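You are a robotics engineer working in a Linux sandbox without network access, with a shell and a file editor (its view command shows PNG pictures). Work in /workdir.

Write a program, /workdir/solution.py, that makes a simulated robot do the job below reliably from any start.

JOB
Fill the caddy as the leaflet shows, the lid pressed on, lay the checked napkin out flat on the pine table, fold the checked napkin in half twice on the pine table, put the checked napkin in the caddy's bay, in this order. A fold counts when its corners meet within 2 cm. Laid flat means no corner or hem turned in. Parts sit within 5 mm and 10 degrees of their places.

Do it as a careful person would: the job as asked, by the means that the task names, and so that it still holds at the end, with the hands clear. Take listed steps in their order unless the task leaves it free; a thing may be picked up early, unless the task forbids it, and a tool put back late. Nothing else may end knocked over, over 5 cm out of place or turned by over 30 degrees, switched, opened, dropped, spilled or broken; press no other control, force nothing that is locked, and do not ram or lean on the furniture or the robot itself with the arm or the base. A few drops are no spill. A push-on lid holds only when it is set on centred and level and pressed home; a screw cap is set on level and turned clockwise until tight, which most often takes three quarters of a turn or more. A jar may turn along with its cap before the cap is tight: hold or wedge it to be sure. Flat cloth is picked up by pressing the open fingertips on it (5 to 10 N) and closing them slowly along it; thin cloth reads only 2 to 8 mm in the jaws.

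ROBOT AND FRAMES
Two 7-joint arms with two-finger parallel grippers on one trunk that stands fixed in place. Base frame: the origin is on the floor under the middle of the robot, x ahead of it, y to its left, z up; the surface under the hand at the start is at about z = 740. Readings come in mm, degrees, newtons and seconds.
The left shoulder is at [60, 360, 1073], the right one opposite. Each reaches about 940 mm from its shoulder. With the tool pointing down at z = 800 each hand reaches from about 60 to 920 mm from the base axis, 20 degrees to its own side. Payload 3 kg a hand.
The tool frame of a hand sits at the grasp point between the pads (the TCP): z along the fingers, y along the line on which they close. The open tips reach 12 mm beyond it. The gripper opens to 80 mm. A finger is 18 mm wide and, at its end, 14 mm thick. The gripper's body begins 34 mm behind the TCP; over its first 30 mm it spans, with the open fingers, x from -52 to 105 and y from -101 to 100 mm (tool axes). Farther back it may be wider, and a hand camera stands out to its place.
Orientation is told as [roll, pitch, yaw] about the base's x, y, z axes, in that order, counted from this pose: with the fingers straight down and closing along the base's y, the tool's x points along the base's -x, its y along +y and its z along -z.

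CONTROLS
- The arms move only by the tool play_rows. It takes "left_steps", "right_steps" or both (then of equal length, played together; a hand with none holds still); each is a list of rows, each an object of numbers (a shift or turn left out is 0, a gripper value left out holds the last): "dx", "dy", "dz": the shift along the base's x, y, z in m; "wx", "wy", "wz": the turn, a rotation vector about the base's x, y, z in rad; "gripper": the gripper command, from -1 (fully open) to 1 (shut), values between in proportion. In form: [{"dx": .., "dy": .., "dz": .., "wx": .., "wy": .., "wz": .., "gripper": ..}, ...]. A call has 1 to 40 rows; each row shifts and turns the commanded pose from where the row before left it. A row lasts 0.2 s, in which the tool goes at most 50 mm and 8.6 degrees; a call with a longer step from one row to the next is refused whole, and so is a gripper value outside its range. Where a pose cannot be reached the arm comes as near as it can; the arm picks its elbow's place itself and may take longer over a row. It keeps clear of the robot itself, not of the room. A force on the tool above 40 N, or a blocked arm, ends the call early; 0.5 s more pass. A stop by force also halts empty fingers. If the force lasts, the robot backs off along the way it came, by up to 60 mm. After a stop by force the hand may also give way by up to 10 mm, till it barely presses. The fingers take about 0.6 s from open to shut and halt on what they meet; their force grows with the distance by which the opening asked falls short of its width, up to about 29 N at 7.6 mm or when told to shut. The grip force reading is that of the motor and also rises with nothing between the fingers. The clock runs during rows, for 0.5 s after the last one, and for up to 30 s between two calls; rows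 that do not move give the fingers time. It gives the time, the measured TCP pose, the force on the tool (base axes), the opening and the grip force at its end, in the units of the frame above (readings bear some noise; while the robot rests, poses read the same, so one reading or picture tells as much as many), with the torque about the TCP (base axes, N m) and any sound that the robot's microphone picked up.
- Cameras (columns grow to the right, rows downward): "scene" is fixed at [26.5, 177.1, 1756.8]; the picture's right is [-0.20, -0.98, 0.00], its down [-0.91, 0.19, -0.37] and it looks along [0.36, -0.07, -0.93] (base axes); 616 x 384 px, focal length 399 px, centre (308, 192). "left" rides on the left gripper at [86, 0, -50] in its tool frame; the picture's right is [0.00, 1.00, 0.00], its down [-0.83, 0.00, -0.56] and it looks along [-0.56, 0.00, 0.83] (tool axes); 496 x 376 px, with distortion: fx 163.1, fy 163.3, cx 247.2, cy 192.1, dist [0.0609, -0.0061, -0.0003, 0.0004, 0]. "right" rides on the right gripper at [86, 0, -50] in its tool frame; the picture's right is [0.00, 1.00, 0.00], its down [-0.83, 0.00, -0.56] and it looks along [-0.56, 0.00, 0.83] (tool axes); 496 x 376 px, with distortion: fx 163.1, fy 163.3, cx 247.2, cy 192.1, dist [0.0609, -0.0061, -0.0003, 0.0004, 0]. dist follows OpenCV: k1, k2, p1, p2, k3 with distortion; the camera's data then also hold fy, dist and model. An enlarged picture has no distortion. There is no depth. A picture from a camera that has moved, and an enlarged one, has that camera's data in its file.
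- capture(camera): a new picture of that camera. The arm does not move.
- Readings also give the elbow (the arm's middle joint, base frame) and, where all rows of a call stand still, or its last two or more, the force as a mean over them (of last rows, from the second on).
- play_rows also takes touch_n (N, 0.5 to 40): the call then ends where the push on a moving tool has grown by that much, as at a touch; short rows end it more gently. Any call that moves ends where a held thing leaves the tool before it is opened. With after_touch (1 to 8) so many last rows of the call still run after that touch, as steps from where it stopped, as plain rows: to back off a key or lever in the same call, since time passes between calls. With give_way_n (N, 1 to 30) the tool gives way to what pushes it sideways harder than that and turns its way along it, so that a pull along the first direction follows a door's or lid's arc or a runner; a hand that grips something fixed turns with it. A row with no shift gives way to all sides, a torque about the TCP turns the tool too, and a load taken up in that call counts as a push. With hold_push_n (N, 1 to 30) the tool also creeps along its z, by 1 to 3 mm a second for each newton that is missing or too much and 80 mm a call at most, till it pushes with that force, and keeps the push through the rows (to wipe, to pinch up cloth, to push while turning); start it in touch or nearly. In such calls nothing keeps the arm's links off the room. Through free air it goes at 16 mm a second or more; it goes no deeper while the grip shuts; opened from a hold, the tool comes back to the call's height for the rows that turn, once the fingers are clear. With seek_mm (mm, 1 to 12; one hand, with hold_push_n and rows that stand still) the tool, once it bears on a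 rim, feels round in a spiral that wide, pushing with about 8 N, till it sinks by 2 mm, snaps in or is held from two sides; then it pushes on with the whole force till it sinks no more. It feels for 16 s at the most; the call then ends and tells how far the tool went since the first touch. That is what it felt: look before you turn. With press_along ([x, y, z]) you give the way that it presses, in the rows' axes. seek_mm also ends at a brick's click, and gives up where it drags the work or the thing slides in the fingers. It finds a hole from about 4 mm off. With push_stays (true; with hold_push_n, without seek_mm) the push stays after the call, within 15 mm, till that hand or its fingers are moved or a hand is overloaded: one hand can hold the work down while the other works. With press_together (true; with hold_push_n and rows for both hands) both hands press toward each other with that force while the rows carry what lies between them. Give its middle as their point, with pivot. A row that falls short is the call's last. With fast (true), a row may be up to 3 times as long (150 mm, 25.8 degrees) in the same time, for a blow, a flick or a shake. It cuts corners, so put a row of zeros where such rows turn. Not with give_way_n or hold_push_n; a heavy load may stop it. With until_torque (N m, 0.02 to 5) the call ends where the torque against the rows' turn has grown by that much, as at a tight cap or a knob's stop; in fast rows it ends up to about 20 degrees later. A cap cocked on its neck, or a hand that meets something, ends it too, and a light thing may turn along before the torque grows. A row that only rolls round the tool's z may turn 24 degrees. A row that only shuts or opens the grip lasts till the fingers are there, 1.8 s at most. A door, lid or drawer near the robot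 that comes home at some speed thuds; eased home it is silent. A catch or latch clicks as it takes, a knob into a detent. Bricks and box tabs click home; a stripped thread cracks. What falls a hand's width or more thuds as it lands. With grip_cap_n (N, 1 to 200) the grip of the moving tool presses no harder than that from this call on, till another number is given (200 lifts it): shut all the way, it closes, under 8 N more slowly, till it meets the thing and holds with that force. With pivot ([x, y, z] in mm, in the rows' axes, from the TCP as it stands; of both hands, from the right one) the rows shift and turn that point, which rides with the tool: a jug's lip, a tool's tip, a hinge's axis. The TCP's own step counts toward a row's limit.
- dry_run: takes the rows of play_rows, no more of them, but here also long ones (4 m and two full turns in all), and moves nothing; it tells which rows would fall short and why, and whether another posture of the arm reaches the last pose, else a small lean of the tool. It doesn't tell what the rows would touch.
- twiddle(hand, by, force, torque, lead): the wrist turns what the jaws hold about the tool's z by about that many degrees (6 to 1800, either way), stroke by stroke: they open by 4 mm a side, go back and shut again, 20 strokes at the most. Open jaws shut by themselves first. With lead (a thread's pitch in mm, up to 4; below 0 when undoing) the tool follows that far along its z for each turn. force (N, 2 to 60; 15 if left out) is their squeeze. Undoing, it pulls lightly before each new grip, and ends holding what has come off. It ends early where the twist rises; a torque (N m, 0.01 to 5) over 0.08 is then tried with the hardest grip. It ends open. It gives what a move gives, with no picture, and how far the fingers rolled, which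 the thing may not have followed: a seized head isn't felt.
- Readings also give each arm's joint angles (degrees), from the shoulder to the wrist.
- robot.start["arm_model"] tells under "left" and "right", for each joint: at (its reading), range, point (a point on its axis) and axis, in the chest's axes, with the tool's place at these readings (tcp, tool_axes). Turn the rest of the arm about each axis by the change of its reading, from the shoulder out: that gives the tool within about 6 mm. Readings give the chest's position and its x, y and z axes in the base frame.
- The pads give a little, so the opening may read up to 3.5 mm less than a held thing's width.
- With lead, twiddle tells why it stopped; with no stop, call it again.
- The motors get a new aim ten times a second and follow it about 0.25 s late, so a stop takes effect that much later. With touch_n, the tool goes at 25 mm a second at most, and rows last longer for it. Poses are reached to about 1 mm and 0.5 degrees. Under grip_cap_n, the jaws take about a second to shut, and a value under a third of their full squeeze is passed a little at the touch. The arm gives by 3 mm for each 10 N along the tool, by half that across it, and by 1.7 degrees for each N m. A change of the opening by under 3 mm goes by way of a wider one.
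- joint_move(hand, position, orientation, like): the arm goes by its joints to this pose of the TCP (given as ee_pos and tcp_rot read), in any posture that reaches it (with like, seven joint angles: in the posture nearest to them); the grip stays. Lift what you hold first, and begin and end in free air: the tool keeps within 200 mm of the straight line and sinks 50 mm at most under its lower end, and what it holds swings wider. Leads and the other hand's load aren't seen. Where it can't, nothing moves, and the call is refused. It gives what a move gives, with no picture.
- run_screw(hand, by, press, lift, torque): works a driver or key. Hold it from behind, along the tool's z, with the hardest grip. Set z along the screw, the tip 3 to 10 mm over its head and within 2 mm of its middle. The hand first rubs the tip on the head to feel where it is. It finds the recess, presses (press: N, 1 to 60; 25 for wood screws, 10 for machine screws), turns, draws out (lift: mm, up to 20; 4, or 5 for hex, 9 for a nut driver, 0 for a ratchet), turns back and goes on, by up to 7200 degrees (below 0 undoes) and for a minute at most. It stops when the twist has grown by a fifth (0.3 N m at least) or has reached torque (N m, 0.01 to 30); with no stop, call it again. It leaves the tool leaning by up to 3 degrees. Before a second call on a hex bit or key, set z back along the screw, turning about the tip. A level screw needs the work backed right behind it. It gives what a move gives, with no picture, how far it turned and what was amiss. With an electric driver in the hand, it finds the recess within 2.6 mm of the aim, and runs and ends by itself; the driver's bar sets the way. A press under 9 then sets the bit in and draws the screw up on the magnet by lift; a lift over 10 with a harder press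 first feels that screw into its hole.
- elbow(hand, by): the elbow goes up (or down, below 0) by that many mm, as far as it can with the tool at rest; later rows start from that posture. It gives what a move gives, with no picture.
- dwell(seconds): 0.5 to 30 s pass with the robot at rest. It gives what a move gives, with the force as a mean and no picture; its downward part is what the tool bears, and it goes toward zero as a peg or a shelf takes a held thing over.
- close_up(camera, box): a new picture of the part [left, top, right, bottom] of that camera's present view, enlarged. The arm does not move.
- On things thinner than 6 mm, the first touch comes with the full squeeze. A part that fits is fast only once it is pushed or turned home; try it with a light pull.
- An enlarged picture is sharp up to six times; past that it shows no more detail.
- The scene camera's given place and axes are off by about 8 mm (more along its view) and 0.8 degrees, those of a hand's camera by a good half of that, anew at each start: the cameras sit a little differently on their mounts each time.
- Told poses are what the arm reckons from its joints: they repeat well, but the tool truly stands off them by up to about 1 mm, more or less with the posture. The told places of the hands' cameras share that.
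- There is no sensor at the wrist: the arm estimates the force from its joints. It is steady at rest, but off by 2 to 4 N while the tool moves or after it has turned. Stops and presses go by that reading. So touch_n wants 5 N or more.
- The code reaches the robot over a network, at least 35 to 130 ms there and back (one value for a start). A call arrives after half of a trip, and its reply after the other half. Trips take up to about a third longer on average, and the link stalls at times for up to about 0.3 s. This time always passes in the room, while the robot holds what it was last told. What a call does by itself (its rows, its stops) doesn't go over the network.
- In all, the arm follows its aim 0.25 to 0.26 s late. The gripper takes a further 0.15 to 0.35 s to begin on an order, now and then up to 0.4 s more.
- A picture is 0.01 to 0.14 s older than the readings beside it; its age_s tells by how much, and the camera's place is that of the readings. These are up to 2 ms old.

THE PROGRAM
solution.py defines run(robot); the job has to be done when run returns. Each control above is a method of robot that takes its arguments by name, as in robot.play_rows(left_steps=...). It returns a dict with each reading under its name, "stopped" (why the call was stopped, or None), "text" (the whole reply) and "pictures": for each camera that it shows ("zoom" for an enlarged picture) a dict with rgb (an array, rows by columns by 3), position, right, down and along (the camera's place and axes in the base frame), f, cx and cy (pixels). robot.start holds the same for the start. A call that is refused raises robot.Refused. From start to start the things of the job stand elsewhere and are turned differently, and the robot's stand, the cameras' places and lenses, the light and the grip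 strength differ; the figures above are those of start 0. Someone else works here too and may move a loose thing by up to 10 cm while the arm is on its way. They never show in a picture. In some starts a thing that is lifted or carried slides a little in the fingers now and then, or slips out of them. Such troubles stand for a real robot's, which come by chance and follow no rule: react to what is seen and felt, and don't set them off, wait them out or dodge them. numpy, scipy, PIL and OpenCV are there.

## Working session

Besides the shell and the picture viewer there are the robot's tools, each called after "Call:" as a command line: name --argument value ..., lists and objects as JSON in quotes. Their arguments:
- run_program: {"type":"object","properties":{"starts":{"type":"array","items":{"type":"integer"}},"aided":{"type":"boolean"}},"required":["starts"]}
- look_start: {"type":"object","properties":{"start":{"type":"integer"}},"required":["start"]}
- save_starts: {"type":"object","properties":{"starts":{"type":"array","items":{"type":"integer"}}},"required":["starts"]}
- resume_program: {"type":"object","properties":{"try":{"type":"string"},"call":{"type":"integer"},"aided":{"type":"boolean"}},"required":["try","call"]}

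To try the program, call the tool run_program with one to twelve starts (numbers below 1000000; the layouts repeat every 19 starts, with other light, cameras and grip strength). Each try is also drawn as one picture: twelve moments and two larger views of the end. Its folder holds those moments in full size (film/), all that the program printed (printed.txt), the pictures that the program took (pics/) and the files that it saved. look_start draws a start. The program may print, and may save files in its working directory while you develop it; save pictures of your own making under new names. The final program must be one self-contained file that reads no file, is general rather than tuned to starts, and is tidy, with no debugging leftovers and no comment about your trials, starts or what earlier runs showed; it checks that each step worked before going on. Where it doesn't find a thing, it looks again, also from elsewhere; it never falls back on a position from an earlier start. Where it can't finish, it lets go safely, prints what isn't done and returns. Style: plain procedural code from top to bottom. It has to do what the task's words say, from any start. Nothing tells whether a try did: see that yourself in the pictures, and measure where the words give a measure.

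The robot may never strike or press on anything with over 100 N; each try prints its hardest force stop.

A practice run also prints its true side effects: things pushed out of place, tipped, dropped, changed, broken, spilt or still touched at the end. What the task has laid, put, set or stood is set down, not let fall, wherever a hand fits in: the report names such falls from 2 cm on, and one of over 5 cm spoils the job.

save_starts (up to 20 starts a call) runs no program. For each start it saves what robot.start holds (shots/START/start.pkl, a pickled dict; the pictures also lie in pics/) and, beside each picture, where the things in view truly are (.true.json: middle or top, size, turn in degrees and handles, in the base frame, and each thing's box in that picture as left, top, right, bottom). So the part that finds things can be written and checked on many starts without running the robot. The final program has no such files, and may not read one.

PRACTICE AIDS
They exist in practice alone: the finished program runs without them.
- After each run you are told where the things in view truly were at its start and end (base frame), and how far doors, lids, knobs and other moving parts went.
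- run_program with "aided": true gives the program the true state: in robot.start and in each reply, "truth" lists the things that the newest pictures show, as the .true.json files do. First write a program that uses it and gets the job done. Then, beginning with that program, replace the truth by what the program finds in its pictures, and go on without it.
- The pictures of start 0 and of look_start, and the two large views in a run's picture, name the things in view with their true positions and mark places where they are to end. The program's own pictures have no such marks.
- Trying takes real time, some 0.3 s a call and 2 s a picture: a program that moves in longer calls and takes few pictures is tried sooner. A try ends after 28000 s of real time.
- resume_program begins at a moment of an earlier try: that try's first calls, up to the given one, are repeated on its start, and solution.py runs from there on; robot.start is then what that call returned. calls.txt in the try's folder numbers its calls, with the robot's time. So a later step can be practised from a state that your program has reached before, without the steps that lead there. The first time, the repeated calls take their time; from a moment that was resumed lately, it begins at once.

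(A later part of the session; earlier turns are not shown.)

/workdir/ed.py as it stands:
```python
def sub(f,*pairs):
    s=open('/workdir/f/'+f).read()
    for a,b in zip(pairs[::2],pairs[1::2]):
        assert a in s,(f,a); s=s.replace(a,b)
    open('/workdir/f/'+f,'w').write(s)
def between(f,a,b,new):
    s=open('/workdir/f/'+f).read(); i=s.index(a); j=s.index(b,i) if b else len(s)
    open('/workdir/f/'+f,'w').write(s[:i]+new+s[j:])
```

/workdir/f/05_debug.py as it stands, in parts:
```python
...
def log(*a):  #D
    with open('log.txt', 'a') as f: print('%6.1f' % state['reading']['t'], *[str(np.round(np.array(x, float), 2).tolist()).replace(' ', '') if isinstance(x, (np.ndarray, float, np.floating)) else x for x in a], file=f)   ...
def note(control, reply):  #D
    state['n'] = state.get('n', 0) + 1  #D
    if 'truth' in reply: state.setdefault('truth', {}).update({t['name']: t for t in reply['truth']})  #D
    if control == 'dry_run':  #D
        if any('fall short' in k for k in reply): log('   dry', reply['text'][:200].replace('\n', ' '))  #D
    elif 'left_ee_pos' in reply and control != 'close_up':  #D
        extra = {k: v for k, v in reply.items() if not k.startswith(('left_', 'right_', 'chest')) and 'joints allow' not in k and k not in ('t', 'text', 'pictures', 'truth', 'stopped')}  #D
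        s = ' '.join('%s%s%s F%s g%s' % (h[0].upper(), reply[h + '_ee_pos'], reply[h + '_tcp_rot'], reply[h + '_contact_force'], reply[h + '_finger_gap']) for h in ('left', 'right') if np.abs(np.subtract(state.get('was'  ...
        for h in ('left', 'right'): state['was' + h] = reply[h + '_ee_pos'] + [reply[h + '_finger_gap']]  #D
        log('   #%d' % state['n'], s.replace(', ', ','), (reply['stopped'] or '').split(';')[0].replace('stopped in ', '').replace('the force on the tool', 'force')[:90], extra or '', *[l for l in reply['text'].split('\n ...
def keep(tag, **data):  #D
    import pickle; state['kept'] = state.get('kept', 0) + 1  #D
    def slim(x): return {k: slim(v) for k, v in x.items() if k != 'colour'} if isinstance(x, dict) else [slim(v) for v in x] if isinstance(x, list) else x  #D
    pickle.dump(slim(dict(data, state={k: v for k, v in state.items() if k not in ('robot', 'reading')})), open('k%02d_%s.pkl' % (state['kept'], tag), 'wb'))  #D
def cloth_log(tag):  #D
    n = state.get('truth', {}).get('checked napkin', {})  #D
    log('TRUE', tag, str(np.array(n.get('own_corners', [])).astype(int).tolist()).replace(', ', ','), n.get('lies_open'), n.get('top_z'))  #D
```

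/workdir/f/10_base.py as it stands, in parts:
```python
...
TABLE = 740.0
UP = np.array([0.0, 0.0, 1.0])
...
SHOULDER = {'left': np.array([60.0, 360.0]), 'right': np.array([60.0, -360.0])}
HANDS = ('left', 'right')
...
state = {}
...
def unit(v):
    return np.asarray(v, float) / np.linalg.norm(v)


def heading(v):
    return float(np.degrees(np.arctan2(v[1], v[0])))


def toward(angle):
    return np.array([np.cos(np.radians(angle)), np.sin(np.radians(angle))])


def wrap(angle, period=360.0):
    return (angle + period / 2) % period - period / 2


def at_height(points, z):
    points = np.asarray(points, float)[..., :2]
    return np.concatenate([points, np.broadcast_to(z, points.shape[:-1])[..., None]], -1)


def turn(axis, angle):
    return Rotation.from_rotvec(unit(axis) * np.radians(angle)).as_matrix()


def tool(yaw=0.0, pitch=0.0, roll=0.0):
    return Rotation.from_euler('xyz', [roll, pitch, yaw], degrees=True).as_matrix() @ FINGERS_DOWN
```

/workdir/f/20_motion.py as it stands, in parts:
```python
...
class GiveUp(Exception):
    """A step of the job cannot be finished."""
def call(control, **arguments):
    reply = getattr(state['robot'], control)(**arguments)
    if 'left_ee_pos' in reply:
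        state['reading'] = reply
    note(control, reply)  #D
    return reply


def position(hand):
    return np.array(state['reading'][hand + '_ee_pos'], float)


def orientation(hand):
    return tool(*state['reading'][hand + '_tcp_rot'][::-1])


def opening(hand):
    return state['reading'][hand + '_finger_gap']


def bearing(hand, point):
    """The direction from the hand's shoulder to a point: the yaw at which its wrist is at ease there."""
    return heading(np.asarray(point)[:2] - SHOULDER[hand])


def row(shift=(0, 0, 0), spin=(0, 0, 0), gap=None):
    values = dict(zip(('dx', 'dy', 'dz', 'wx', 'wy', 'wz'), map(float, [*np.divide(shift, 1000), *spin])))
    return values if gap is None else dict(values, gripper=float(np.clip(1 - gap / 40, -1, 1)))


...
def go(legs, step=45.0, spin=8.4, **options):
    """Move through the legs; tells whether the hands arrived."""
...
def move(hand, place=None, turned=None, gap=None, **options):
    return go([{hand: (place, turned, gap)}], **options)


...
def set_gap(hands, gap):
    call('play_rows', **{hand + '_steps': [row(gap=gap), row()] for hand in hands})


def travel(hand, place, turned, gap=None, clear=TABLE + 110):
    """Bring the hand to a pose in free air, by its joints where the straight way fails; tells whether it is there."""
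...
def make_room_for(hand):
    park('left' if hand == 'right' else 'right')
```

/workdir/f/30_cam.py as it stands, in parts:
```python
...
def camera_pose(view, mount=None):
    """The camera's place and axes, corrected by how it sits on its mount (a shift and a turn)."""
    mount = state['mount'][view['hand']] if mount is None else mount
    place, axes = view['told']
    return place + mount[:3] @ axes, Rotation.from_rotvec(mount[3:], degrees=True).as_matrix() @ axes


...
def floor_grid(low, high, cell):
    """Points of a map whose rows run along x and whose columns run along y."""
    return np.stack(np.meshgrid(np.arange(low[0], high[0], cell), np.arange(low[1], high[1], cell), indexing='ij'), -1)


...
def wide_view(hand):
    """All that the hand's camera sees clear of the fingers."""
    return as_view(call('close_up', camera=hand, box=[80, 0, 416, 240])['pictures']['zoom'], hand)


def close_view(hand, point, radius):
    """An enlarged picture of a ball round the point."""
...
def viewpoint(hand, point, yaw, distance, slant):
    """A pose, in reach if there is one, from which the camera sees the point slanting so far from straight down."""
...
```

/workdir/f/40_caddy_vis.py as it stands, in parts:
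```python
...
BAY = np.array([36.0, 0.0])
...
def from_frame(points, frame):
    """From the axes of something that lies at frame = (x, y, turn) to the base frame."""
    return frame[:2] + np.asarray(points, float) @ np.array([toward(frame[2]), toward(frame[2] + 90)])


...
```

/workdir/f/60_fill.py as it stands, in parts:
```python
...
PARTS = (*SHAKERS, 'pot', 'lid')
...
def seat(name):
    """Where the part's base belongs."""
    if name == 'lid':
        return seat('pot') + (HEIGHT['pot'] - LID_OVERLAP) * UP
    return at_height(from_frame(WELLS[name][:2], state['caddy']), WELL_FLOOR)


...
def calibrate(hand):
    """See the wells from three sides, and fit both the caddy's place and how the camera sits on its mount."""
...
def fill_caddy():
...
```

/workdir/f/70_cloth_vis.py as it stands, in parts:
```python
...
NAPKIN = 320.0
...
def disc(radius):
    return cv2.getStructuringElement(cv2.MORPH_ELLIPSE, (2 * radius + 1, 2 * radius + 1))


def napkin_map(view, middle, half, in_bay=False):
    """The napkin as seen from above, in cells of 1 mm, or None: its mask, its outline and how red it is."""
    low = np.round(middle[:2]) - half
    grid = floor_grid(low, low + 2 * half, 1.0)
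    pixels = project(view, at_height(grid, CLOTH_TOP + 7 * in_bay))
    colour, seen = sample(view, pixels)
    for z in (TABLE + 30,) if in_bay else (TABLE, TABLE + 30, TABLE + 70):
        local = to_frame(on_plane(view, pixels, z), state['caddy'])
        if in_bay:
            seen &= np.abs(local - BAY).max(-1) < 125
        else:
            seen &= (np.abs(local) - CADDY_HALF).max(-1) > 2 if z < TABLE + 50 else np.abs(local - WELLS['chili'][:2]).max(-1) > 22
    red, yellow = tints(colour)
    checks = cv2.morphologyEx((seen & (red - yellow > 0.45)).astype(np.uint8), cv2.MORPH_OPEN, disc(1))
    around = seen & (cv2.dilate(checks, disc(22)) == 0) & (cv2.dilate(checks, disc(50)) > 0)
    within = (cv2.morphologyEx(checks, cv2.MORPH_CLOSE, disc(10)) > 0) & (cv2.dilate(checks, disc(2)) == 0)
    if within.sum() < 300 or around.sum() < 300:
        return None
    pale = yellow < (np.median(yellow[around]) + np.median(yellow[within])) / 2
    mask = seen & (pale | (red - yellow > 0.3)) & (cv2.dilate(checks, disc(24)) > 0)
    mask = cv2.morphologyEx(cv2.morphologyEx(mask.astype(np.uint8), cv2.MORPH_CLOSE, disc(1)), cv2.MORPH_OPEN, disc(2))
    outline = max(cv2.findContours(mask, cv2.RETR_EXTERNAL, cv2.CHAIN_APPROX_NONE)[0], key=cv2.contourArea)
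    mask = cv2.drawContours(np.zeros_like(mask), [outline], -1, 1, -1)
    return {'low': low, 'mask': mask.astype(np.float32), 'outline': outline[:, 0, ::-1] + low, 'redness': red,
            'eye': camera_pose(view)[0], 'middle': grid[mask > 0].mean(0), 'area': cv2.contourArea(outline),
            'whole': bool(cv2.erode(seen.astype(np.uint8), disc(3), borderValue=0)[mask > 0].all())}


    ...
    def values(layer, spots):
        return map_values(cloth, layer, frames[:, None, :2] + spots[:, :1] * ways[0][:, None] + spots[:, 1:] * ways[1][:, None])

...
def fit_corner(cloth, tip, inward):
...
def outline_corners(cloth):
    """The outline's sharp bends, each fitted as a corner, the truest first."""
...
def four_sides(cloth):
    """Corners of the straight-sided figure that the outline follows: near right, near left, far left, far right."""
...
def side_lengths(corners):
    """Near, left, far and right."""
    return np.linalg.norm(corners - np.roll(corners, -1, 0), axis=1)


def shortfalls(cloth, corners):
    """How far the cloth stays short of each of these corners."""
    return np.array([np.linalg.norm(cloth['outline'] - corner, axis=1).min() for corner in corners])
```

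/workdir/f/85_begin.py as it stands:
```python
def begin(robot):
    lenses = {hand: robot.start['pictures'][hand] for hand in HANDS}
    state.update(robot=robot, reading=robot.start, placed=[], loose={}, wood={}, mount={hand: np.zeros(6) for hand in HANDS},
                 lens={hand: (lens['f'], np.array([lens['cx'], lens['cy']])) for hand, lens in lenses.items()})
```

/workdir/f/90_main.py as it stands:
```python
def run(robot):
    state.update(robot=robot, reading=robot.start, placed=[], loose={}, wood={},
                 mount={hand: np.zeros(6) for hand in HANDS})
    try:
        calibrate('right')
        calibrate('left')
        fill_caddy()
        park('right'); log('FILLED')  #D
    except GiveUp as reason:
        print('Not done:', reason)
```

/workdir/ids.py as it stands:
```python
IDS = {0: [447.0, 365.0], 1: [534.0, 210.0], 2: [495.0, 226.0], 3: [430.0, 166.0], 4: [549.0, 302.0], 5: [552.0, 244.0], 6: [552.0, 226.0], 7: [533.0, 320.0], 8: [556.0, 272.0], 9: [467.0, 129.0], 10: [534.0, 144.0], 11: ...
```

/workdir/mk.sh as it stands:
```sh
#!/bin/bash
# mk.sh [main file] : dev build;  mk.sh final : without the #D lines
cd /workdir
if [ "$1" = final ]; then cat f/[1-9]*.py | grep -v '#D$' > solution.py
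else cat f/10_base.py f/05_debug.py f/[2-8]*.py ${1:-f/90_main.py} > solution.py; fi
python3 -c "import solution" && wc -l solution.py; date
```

View /workdir/v/a.png

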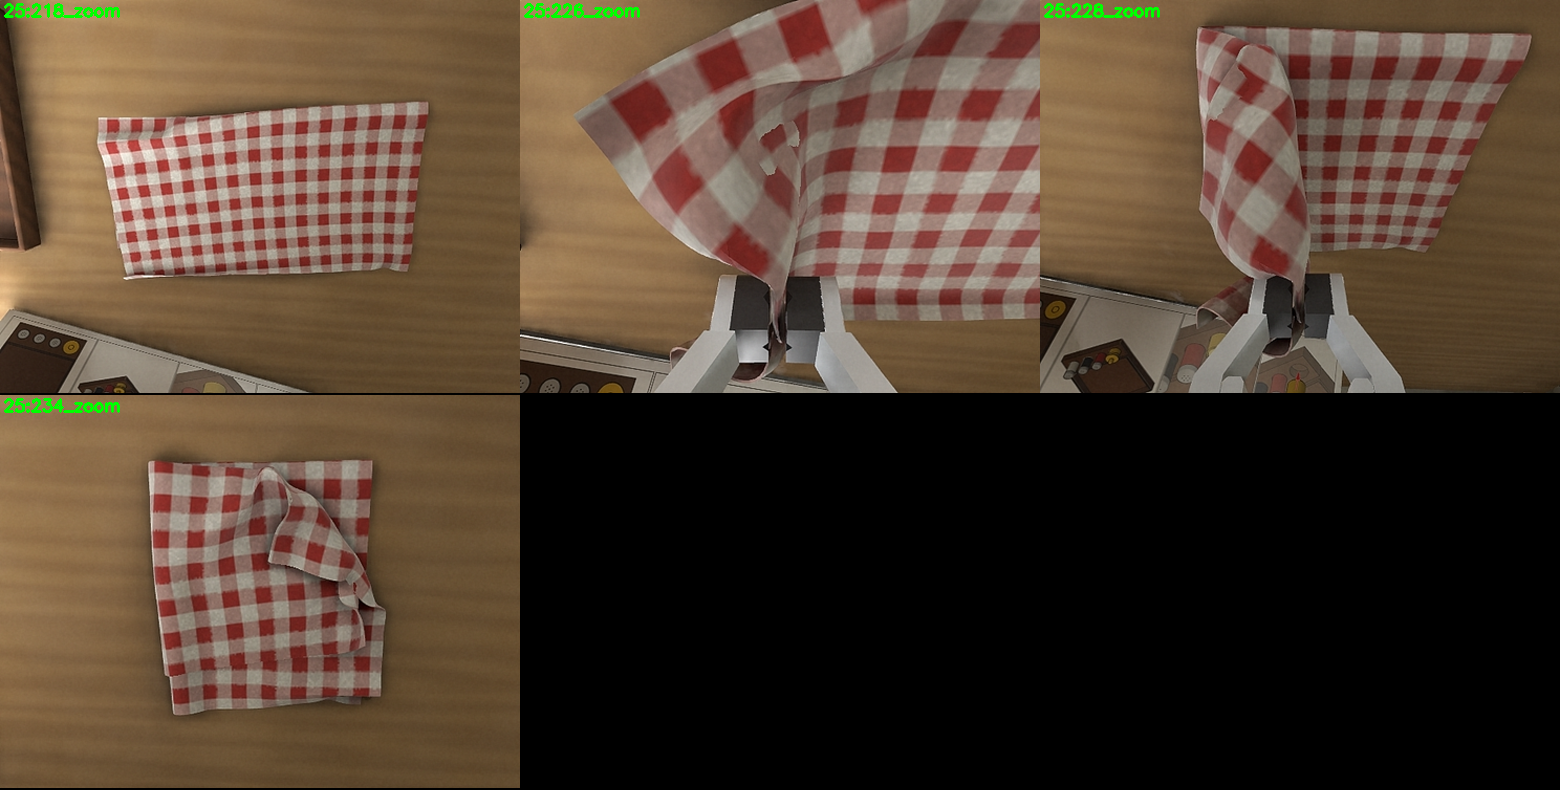

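```bash
cd /workdir; cp -r f /tmp/f_backup_0830; python3 - <<'E'
import sys; sys.path.insert(0,'.')
from ed import *
sub('70_cloth_vis.py',
"""    return {'low': low, 'mask': mask.astype(np.float32), 'outline': outline[:, 0, ::-1] + low, 'redness': red,
            'eye': camera_pose(view)[0], 'middle': grid[mask > 0].mean(0), 'area': cv2.contourArea(outline),
            'whole': bool(cv2.erode(seen.astype(np.uint8), disc(3), borderValue=0)[mask > 0].all())}
""",
"""    free = cv2.erode(seen.astype(np.uint8), disc(3), borderValue=0)[outline[:, 0, 1], outline[:, 0, 0]] > 0
    return {'low': low, 'mask': mask.astype(np.float32), 'outline': outline[:, 0, ::-1] + low, 'free': free, 'redness': red,
            'middle': grid[mask > 0].mean(0), 'share': cv2.contourArea(outline) / NAPKIN ** 2}
""",
"""def shortfalls(cloth, corners):
    \"\"\"How far the cloth stays short of each of these corners.\"\"\"
    return np.array([np.linalg.norm(cloth['outline'] - corner, axis=1).min() for corner in corners])
""",
"""def off_outline(cloth, points):
    \"\"\"How far each of these points is from the cloth's outline.\"\"\"
    return np.linalg.norm(np.asarray(points)[:, None] - cloth['outline'], axis=-1).min(1)


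def unevenness(cloth, corners):
    \"\"\"How far the outline strays from the straight sides between these corners.\"\"\"
    return off_outline(cloth, np.linspace(corners, np.roll(corners, -1, 0), 30).reshape(-1, 2)).max()
""")
sub('05_debug.py',"""reply[h + '_finger_gap']) for h in""","""'%s j%d,%d,%d' % (reply[h + '_finger_gap'], *reply[h + '_joint angles'][:3])) for h in""")
E
cat > f/80_napkin.py <<'E'
# ---------------------------------------------------------------- handling cloth

PRESS_HEIGHT = TABLE + 11


def look_at_napkin(middle):
    """The map of the whole napkin, from above this place or else from places round it."""
    make_room_for('left')
    searches = [middle + way for way in ((0, 250), (150, 0), (0, -250))]
    partial = None
    for _ in range(5):
        travel('left', *viewpoint('left', at_height(middle + [30, 0], TABLE), 0, 375, 10), 80)
        cloth = napkin_map(wide_view('left'), middle, 300)
        if cloth and cloth['free'].all():
            radius = np.linalg.norm(cloth['outline'] - cloth['middle'], axis=1).max()
            view = close_view('left', at_height(cloth['middle'], TABLE), 0.9 * radius + 20)
            closer = napkin_map(view, cloth['middle'], int(radius) + 60)
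            keep('look', views=[view], middle=cloth['middle']); cloth_log('look')  #D
            return closer if closer and closer['free'].all() else cloth
        log('not whole', cloth and cloth['middle'])  #D
        partial = cloth or partial
        if cloth is None and not searches:
            break
        middle = cloth['middle'] if cloth else searches.pop(0)
    if partial is None:
        raise GiveUp('the napkin was not found')
    return partial


def corner_closely(hand, corner):
    """The corner as the hand's camera sees it now in an enlarged picture; as before if it sees no cloth."""
    view = close_view(hand, at_height(corner['tip'] + 15 * toward(corner['inward']), TABLE), 55)
    cloth = napkin_map(view, corner['tip'], 90)
    keep('corner', views=[view], middle=corner['tip'])  #D
    if cloth is None:
        return corner
    fits = [fit_corner(cloth, corner['tip'], corner['inward'])]
    fits += [fit for fit in outline_corners(cloth) if np.linalg.norm(fit['tip'] - corner['tip']) < 20]
    return max(fits, key=lambda fit: fit['score'])


def lies_still(hand, cloth, point, radius):
    """Whether the hand's camera sees the napkin's outline round this point where it was."""
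    now = napkin_map(wide_view(hand), point, radius + 40)
    edge = [] if now is None else now['outline'][now['free'] & (np.linalg.norm(now['outline'] - point, axis=1) < radius)]
    log('   still', hand, len(edge) and np.percentile(off_outline(cloth, edge), [50, 70, 90]))  #D
    return len(edge) > 30 and np.percentile(off_outline(cloth, edge), 70) < 11


def easy_tool(hand, point, yaw):
    """Fingers down at this yaw or half a turn from it, whichever suits the wrist better."""
    return tool(wrap(yaw - bearing(hand, point) - 10, 180) + bearing(hand, point) + 10)


def hover(grips, gap=80):
    """Bring the hands over their points; grips maps hands to (point, orientation)."""
    if len(grips) == 1:
        make_room_for(*grips)
    return all(travel(hand, at_height(point, TABLE + 80), turned, gap, clear=TABLE + 130) for hand, (point, turned) in grips.items())


def press_on(grips, gap, height=PRESS_HEIGHT):
    """Set the fingertips down on the cloth."""
    arrived = go([{hand: (at_height(point, TABLE + 45), turned, gap) for hand, (point, turned) in grips.items()},
                  {hand: (at_height(point, max(height, TABLE + 22)),) for hand, (point, _) in grips.items()}], step=20)
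    if arrived:
        go([{hand: (at_height(point, height),) for hand, (point, _) in grips.items()}], step=4)
    return arrived and all(position(hand)[2] < height + 14 for hand in grips)


def pinch(grips, gap, creep=None):
    """Press the open fingertips on the cloth, shut them slowly and lift a little; tells whether all hold cloth.

    A hand that is given a direction to creep in goes that way as it shuts, so that its leading finger stays put."""
    if not press_on(grips, gap):
        return False
    for _ in range(3):
        widths = np.linspace(gap, 0, max(2, int(gap // 6) + 1))[1:]
        shifts = {hand: at_height((creep or {}).get(hand, np.zeros(2)) * gap / 2 / len(widths), 0) for hand in grips}
        reply = call('play_rows', **{hand + '_steps': [row(shifts[hand], gap=width) for width in widths] + [row()] * 2 for hand in grips})
        gap = max(opening(hand) for hand in grips)
        if not reply['stopped']:
            break
    go([{hand: (at_height(position(hand), PRESS_HEIGHT + 18),) for hand in grips}], step=10)
    log('pinch', [opening(hand) for hand in grips])  #D
    return holds_cloth(grips)


def holds_cloth(hands):
    return all(0.9 < opening(hand) < 14 for hand in hands)


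def release(hands, gap=24):
    set_gap(hands, gap)
    go([{hand: (position(hand) + 20 * UP,) for hand in hands},
        {hand: (at_height(position(hand), max(position(hand)[2] + 20, TABLE + 110)),) for hand in hands}], step=20)


def stroke(start, end, height=PRESS_HEIGHT):
    """Draw the shut fingertips of the left hand along: pressed on they drag the cloth, higher up they smooth it."""
    nearest = min(np.linalg.norm(point - SHOULDER['left']) for point in np.linspace(start, end, 5))
    turned = tool(bearing('left', start), np.clip((320 - nearest) / 4, 0, 20))
    tips = 12 * turned[:2, 2]
    if hover({'left': (start - tips, turned)}, 0) and press_on({'left': (start - tips, turned)}, 0, height):
        move('left', at_height(end - tips, height), step=15)
    move('left', at_height(position('left'), TABLE + 80), step=30)


# ---------------------------------------------------------------- laying the napkin out

def work_corner():
    """Where the near right corner of the spread napkin is to lie: on the table, in reach and clear of the caddy."""
    y = max(state['caddy'][1] + 215, state['first caddy'][1] + 215, *(seat(name)[1] + 140 for name in PARTS))
    inner_reach = np.sqrt(max(0, 306 ** 2 - (y + NAPKIN - 10 - SHOULDER['left'][1]) ** 2))
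    return np.array([max(state['near'] + 10, SHOULDER['left'][0] + inner_reach), y])


def within_reach(hand, point):
    return 295 < np.linalg.norm(point - SHOULDER[hand]) < 785


def hem_pairs(cloth, corners):
    """Pairs of corners that end one hem across the robot's front, as (merit, whether it is the far one, corners by hand)."""
    points, pairs = cloth['outline'][::8], []
    walked = np.cumsum(np.linalg.norm(points - np.roll(points, 1, 0), axis=1))
    for first in corners:
        for second in corners:
            hem = second['tip'] - first['tip']
            slants = wrap(first['inward'] - heading(hem) - 25), wrap(heading(-hem) - second['inward'] - 25)
            ends = [walked[np.argmin(np.linalg.norm(points - corner['tip'], axis=1))] for corner in (first, second)]
            length = abs(wrap(ends[1] - ends[0], walked[-1]))
            follows = (second['dyed'] == [first['dyed'][1], 1 - first['dyed'][0]]).all()
            if follows and np.linalg.norm(hem) > 150 and length < NAPKIN + 70 and abs(hem[1]) > 0.6 * abs(hem[0]) and max(np.abs(slants)) < 60:
                pairs.append((first['score'] * second['score'] - abs(length - NAPKIN) / 200, hem[1] > 0,
                              dict(zip(HANDS, (second, first) if hem[1] > 0 else (first, second)))))
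    return pairs


def widest_hold(cloth, corners):
    """Two places far apart on the near part of the outline, true corners if there are any."""
    pair = {}
    for hand, side in zip(HANDS, (1, -1)):
        outward = toward(115 * side)
        tip = cloth['outline'][np.argmax(cloth['outline'] @ outward)]
        close = cloth['outline'][np.linalg.norm(cloth['outline'] - tip, axis=1) < 50]
        inward = unit(close.mean(0) - tip + 0.05 * (cloth['middle'] - tip))
        guess = {'tip': tip + 12 * inward, 'inward': heading(inward), 'score': 0.0}
        pair[hand] = next((corner for corner in corners if np.linalg.norm(corner['tip'] - tip) < 40), guess)
    return pair


def bring_in_reach(pair, work):
    """Drag one of the corners to where both hands can take them side by side; tells whether that was needed."""
    tips = {hand: pair[hand]['tip'] for hand in HANDS}
    for hand, other, side in (('right', 'left', -1), ('left', 'right', 1)):
        crowded = hand == 'left' and (np.linalg.norm(tips[hand] - tips[other]) < 255 or tips[hand][1] - tips[other][1] < 190)
        if crowded or not within_reach(hand, tips[hand]) or tips[hand][0] < state['near'] - 40 or tips[hand][1] < work[1] - 45:
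            spots = floor_grid((state['near'], work[1] - 20), work + (340, 480), 10.0).reshape(-1, 2)
            distance, apart = np.linalg.norm(spots - SHOULDER[hand], axis=1), np.linalg.norm(spots - tips[other], axis=1)
            costs = (np.linalg.norm(spots - tips[hand], axis=1) + 9 * np.maximum(0, np.abs(distance - 540) - 220)
                     + (hand == 'left') * (5 * np.maximum(0, 280 - apart) + 5 * np.maximum(0, 220 - side * (spots - tips[other])[:, 1])))
            inside = 22 * toward(pair[hand]['inward'])
            log('drag', hand, tips[hand], spots[np.argmin(costs)])  #D
            stroke(tips[hand] + inside, spots[np.argmin(costs)] + inside)
            return True
    return False


def take_corners(cloth, pair):
    """Pinch a corner with each hand, each after a last look; tells whether both are held."""
    grips = {}
    for hand, corner in pair.items():
        yaw = corner['inward'] + 180 * (hand == 'left' and abs(wrap(corner['inward'])) > 95)
        if not hover({hand: (corner['tip'], tool(yaw)), **grips}) or not lies_still(hand, cloth, corner['tip'], 40):
            return False
        seen = corner_closely(hand, corner) if corner['score'] else corner
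        log('hover', hand, seen['tip'] - corner['tip'], seen['score'])  #D
        seen = seen if seen['score'] > 0.6 else corner
        grips[hand] = (seen['tip'] + 14 * toward(seen['inward']), tool(yaw + wrap(seen['inward'] - corner['inward'])))
    return pinch(grips, 42)


def spread(work, pair):
    """Lift the napkin by the two held corners, draw their hem straight, and lay it down from far to near."""
    reverse = {hand: 180 * (toward(pair[hand]['inward']) @ orientation(hand)[:2, 0] > 0) for hand in HANDS}

    def both(x, z, half, tilt=0, yaw=45):
        return {hand: (np.array([work[0] + x, work[1] + NAPKIN / 2 + side * half, z]),
                       turn((0, 1, 0), -tilt) @ tool(reverse[hand] - yaw * side)) for hand, side in zip(HANDS, (1, -1))}

    half = min(135, np.linalg.norm(position('left') - position('right')) / 2)
    go([{hand: (position(hand) + 60 * UP,) for hand in HANDS}, both(230, 1095, half, 25)], step=30)
    if holds_cloth(HANDS):
        call('play_rows', left_steps=[row([0, 3, 0])] * int((160 - half) / 3), right_steps=[row([0, -3, 0])] * int((160 - half) / 3), touch_n=6)
        half = (position('left')[1] - position('right')[1]) / 2 - 1.5
    log('half', half, holds_cloth(HANDS))  #D
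    if V['shake']: go([both(290, 1095, half - 3, 25), both(170, 1095, half - 3, 25), both(290, 1095, half - 3, 25), both(170, 1095, half - 3, 25)], step=120, fast=True)  #D
    go([both(335, 1075, half, 30), both(200, 905, half, 25), both(80, 790, half), both(10, 756, half)], step=25)
    release(HANDS)


def hang_out(point, work):
    """Pinch the top layer here, lift it till the napkin hangs free, and trail it out over the table."""
    turned = tool(bearing('left', point))
    if hover({'left': (point, turned)}) and pinch({'left': (point, turned)}, 42):
        go([{'left': (at_height(point, TABLE + 200),)}, {'left': (at_height(work + (190, 90), TABLE + 440), tool(0))},
            {'left': (at_height(work + (190, 20), TABLE + 400),)}, {'left': (at_height(work + (190, 260), TABLE + 100),)},
            {'left': (at_height(work + (190, 400), TABLE + 18),)}], step=30)
    release(['left'])


def lies_flat(cloth, corners):
    square = four_sides(cloth)
    log('QUAD flat', square.round(), side_lengths(square).round(), off_outline(cloth, square).round(), unevenness(cloth, square), cloth['share'])  #D
    return (cloth['share'] > 0.93 and np.abs(side_lengths(square) - NAPKIN).max() < 20 and unevenness(cloth, square) < 10
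            and all(any(np.linalg.norm(corner['tip'] - point) < 15 for corner in corners) for point in square))


def lay_flat(middle):
    """Spread the napkin until it is seen to lie flat at the work place; gives its map."""
    work, far_last, spreads = work_corner(), True, 0
    for attempt in range(16):
        cloth = look_at_napkin(middle)
        middle = cloth['middle']
        corners = [corner_closely('left', corner) for corner in outline_corners(cloth)[:5] if corner['score'] > 0.35]
        log('corners', *['%d,%d>%d:%d/%d%d' % (*c['tip'], c['inward'], 100 * c['score'], *c['dyed']) for c in corners])  #D
        corners = [corner for corner in corners if corner['score'] > 0.5]
        if lies_flat(cloth, corners) and np.linalg.norm(four_sides(cloth)[:2] - work - [[0, 0], [0, NAPKIN]], axis=1).max() < 30:
            return cloth
        pairs = hem_pairs(cloth, corners)
        _, far, pair = max(pairs, key=lambda pair: pair[0] + 0.3 * (pair[1] != far_last), default=(0, False, widest_hold(cloth, corners)))
        log('pair', len(pairs), far, pair['left']['tip'], pair['right']['tip'])  #D
        if attempt % 6 == 5 and cloth['share'] < 0.8:
            corner = max(pair.values(), key=lambda corner: corner['score'])
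            hang_out(corner['tip'] + 30 * toward(corner['inward']), work)
        elif not bring_in_reach(pair, work):
            if take_corners(cloth, pair):
                spread(work, pair)
                middle, far_last = work + NAPKIN / 2, far
            else:
                release(HANDS)
    raise GiveUp('the napkin does not lie flat')


# ---------------------------------------------------------------- folding and stowing

def arch(start, end, landing):
    """Points on a low arch from one hem over to the other."""
    span = np.linalg.norm(end - start)
    return [at_height(start + along * (end - start), landing + height * span)
            for along, height in ((0.12, 0.14), (0.4, 0.34), (0.62, 0.3), (0.88, 0.11), (1.0, 0.0))]


def take_edges(cloth, edges, bite, radius):
    """Pinch the cloth's edge with the outer finger on the table; edges maps hands to (point, inward direction, yaw)."""
    gap = bite + 12
    grips = {hand: (point + (bite - gap / 2) * inward, tool(yaw)) for hand, (point, inward, yaw) in edges.items()}
    return (hover(grips) and all(lies_still(hand, cloth, edges[hand][0], radius) for hand in edges)
            and pinch(grips, gap, {hand: edges[hand][1] * V['creep'] for hand in edges}))


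def fold_once(cloth):
    """Carry the near corners over onto the far ones."""
    square, edges, paths = four_sides(cloth), {}, {}
    for hand, near, far, beside, side in (('left', 1, 2, 0, -1), ('right', 0, 3, 1, 1)):
        along, inset = unit(square[far] - square[near]), 11 * unit(square[beside] - square[near])
        edges[hand] = (square[near] + inset, along, heading(along) + 90 * side)
        paths[hand] = arch(square[near] + inset, square[far] + inset - 26 * along, TABLE + 26)
    done = take_edges(cloth, edges, 22, 50) and go(
        [{hand: (paths[hand][k], turn((0, 1, 0), -tilt) @ tool(edges[hand][2])) for hand in HANDS}
         for k, tilt in enumerate((0, 10, 22, 22, 22))], step=20)
    release(HANDS, 20)
    return done


def fold_again(cloth):
    """Carry both layers of the right end over onto the left end, and smooth the corners out."""
    strip = four_sides(cloth)
    start, end = (strip[0] + V['at'] * (strip[3] - strip[0])), (strip[1] + V['at'] * (strip[2] - strip[1]))
    along = unit(end - start)
    done = (take_edges(cloth, {'left': (start, along, heading(along) - 90)}, 32, 100) and opening('left') > 3.2
            and go([{'left': (point,)} for point in arch(start, end - 24 * along, TABLE + 19)], step=20))
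    release(['left'], 20)
    if done:
        look_at_napkin(end - 80 * along)  #D
        for corner in strip[1:3]:
            middle = (strip[1] + strip[2]) / 2 - 95 * along
            stroke(middle, corner + 15 * unit(corner - middle), TABLE + 12 + V['sweep'])
    return done


def stow(cloth):
    """Take the folded napkin by its back and draw it over the wall into the bay."""
    square = four_sides(cloth)
    start = (square[0] + square[3]) / 2
    along = unit((square[1] + square[2]) / 2 - start)
    bay, way = from_frame(BAY, state['caddy']), toward(90 + wrap(state['caddy'][2], 90))
    level = tool(heading(way) - 90)
    leaning = turn(at_height(toward(heading(way) - 90), 0), -20) @ level
    done = take_edges(cloth, {'left': (start, along, heading(along) - 90)}, 30, 100) and go(
        [{'left': (at_height(start - 30 * along, TABLE + 50),)}, {'left': (at_height(bay + 150 * way, TABLE + 62), level)},
         {'left': (at_height(bay + 60 * way, TABLE + 62), leaning)}, {'left': (at_height(bay - 68 * way, TABLE + 42),)}], step=15)
    release(['left'], 24)
    return done
E
cat > x4.py <<'E'
V = {}
def layout():
    T = state['truth']; n = T['checked napkin']['centre']
    return min(IDS, key=lambda k: abs(IDS[k][0] - n[0]) + abs(IDS[k][1] - n[1]))

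def report(tag, cloth):
    q = four_sides(cloth); log('QUAD', tag, q.round(), side_lengths(q).round(), off_outline(cloth, q).round(), unevenness(cloth, q), cloth['share'])
    return q

def cloth_part():
    work = work_corner(); log('work', work)
    cloth = lay_flat(work + 150); log('FLAT')
    for k in range(2):
        if fold_once(cloth): break
        cloth = lay_flat(work + 160)
    cloth = look_at_napkin(work + [240, 160]); report('fold1', cloth)
    for k in range(3):
        done = fold_again(cloth)
        cloth = look_at_napkin(work + [240, 200]); report('fold2', cloth)
        if done: break
    stow(cloth)
    bay = from_frame(BAY, state['caddy'])
    travel('left', *viewpoint('left', at_height(bay, TABLE), bearing('left', bay), 300, 10), 80)
    view = close_view('left', at_height(bay, TABLE), 140); keep('bay', views=[view], middle=bay); cloth_log('bay')

def experiment(robot):
    begin(robot)
    state['truth'] = {t['name']: t for t in robot.start['truth']}
    L = layout()
    calibrate('right'); calibrate('left'); state['first caddy'] = state['caddy']
    V.update(shake=L % 2, creep=L // 2 % 2, at=[0.5, 0.65][L // 4 % 2], sweep=[6, 9, 12][L % 3])
    fill_caddy(); log('FILLED', L, V)
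    cloth_part()

def run(robot):
    try: experiment(robot)
    except Exception:
        import traceback; log('CRASH', traceback.format_exc()); print('CRASH')
E
cat ids.py x4.py > /tmp/main.py; ./mk.sh /tmp/main.py
```

```text
1431 solution.py
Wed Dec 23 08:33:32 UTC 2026
```

```bash
cd /workdir; python3 - <<'E'
import sys; sys.path.insert(0,'.')
from ed import *
sub('80_napkin.py',
"""    if len(grips) == 1:
        make_room_for(*grips)
""","",
"hover({hand: (corner['tip'], tool(yaw)), **grips})","hover({hand: (corner['tip'], tool(yaw))})",
"0), -20) @ level","0), -12) @ level",
"{'left': (at_height(bay + 60 * way, TABLE + 62), leaning)}, {'left': (at_height(bay - 68 * way, TABLE + 42),)}]",
"{'left': (at_height(bay + 60 * way, TABLE + 62), leaning)}, {'left': (at_height(bay - 25 * way, TABLE + 45),)},\n         {'left': (at_height(bay - 56 * way, TABLE + 29),)}]")
between('80_napkin.py',"def easy_tool","def hover","")
E
grep -n "def hover" f/80_napkin.py; ./mk.sh /tmp/main.py
```

```text
50:def hover(grips, gap=80):
1425 solution.py
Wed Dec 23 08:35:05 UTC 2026
```

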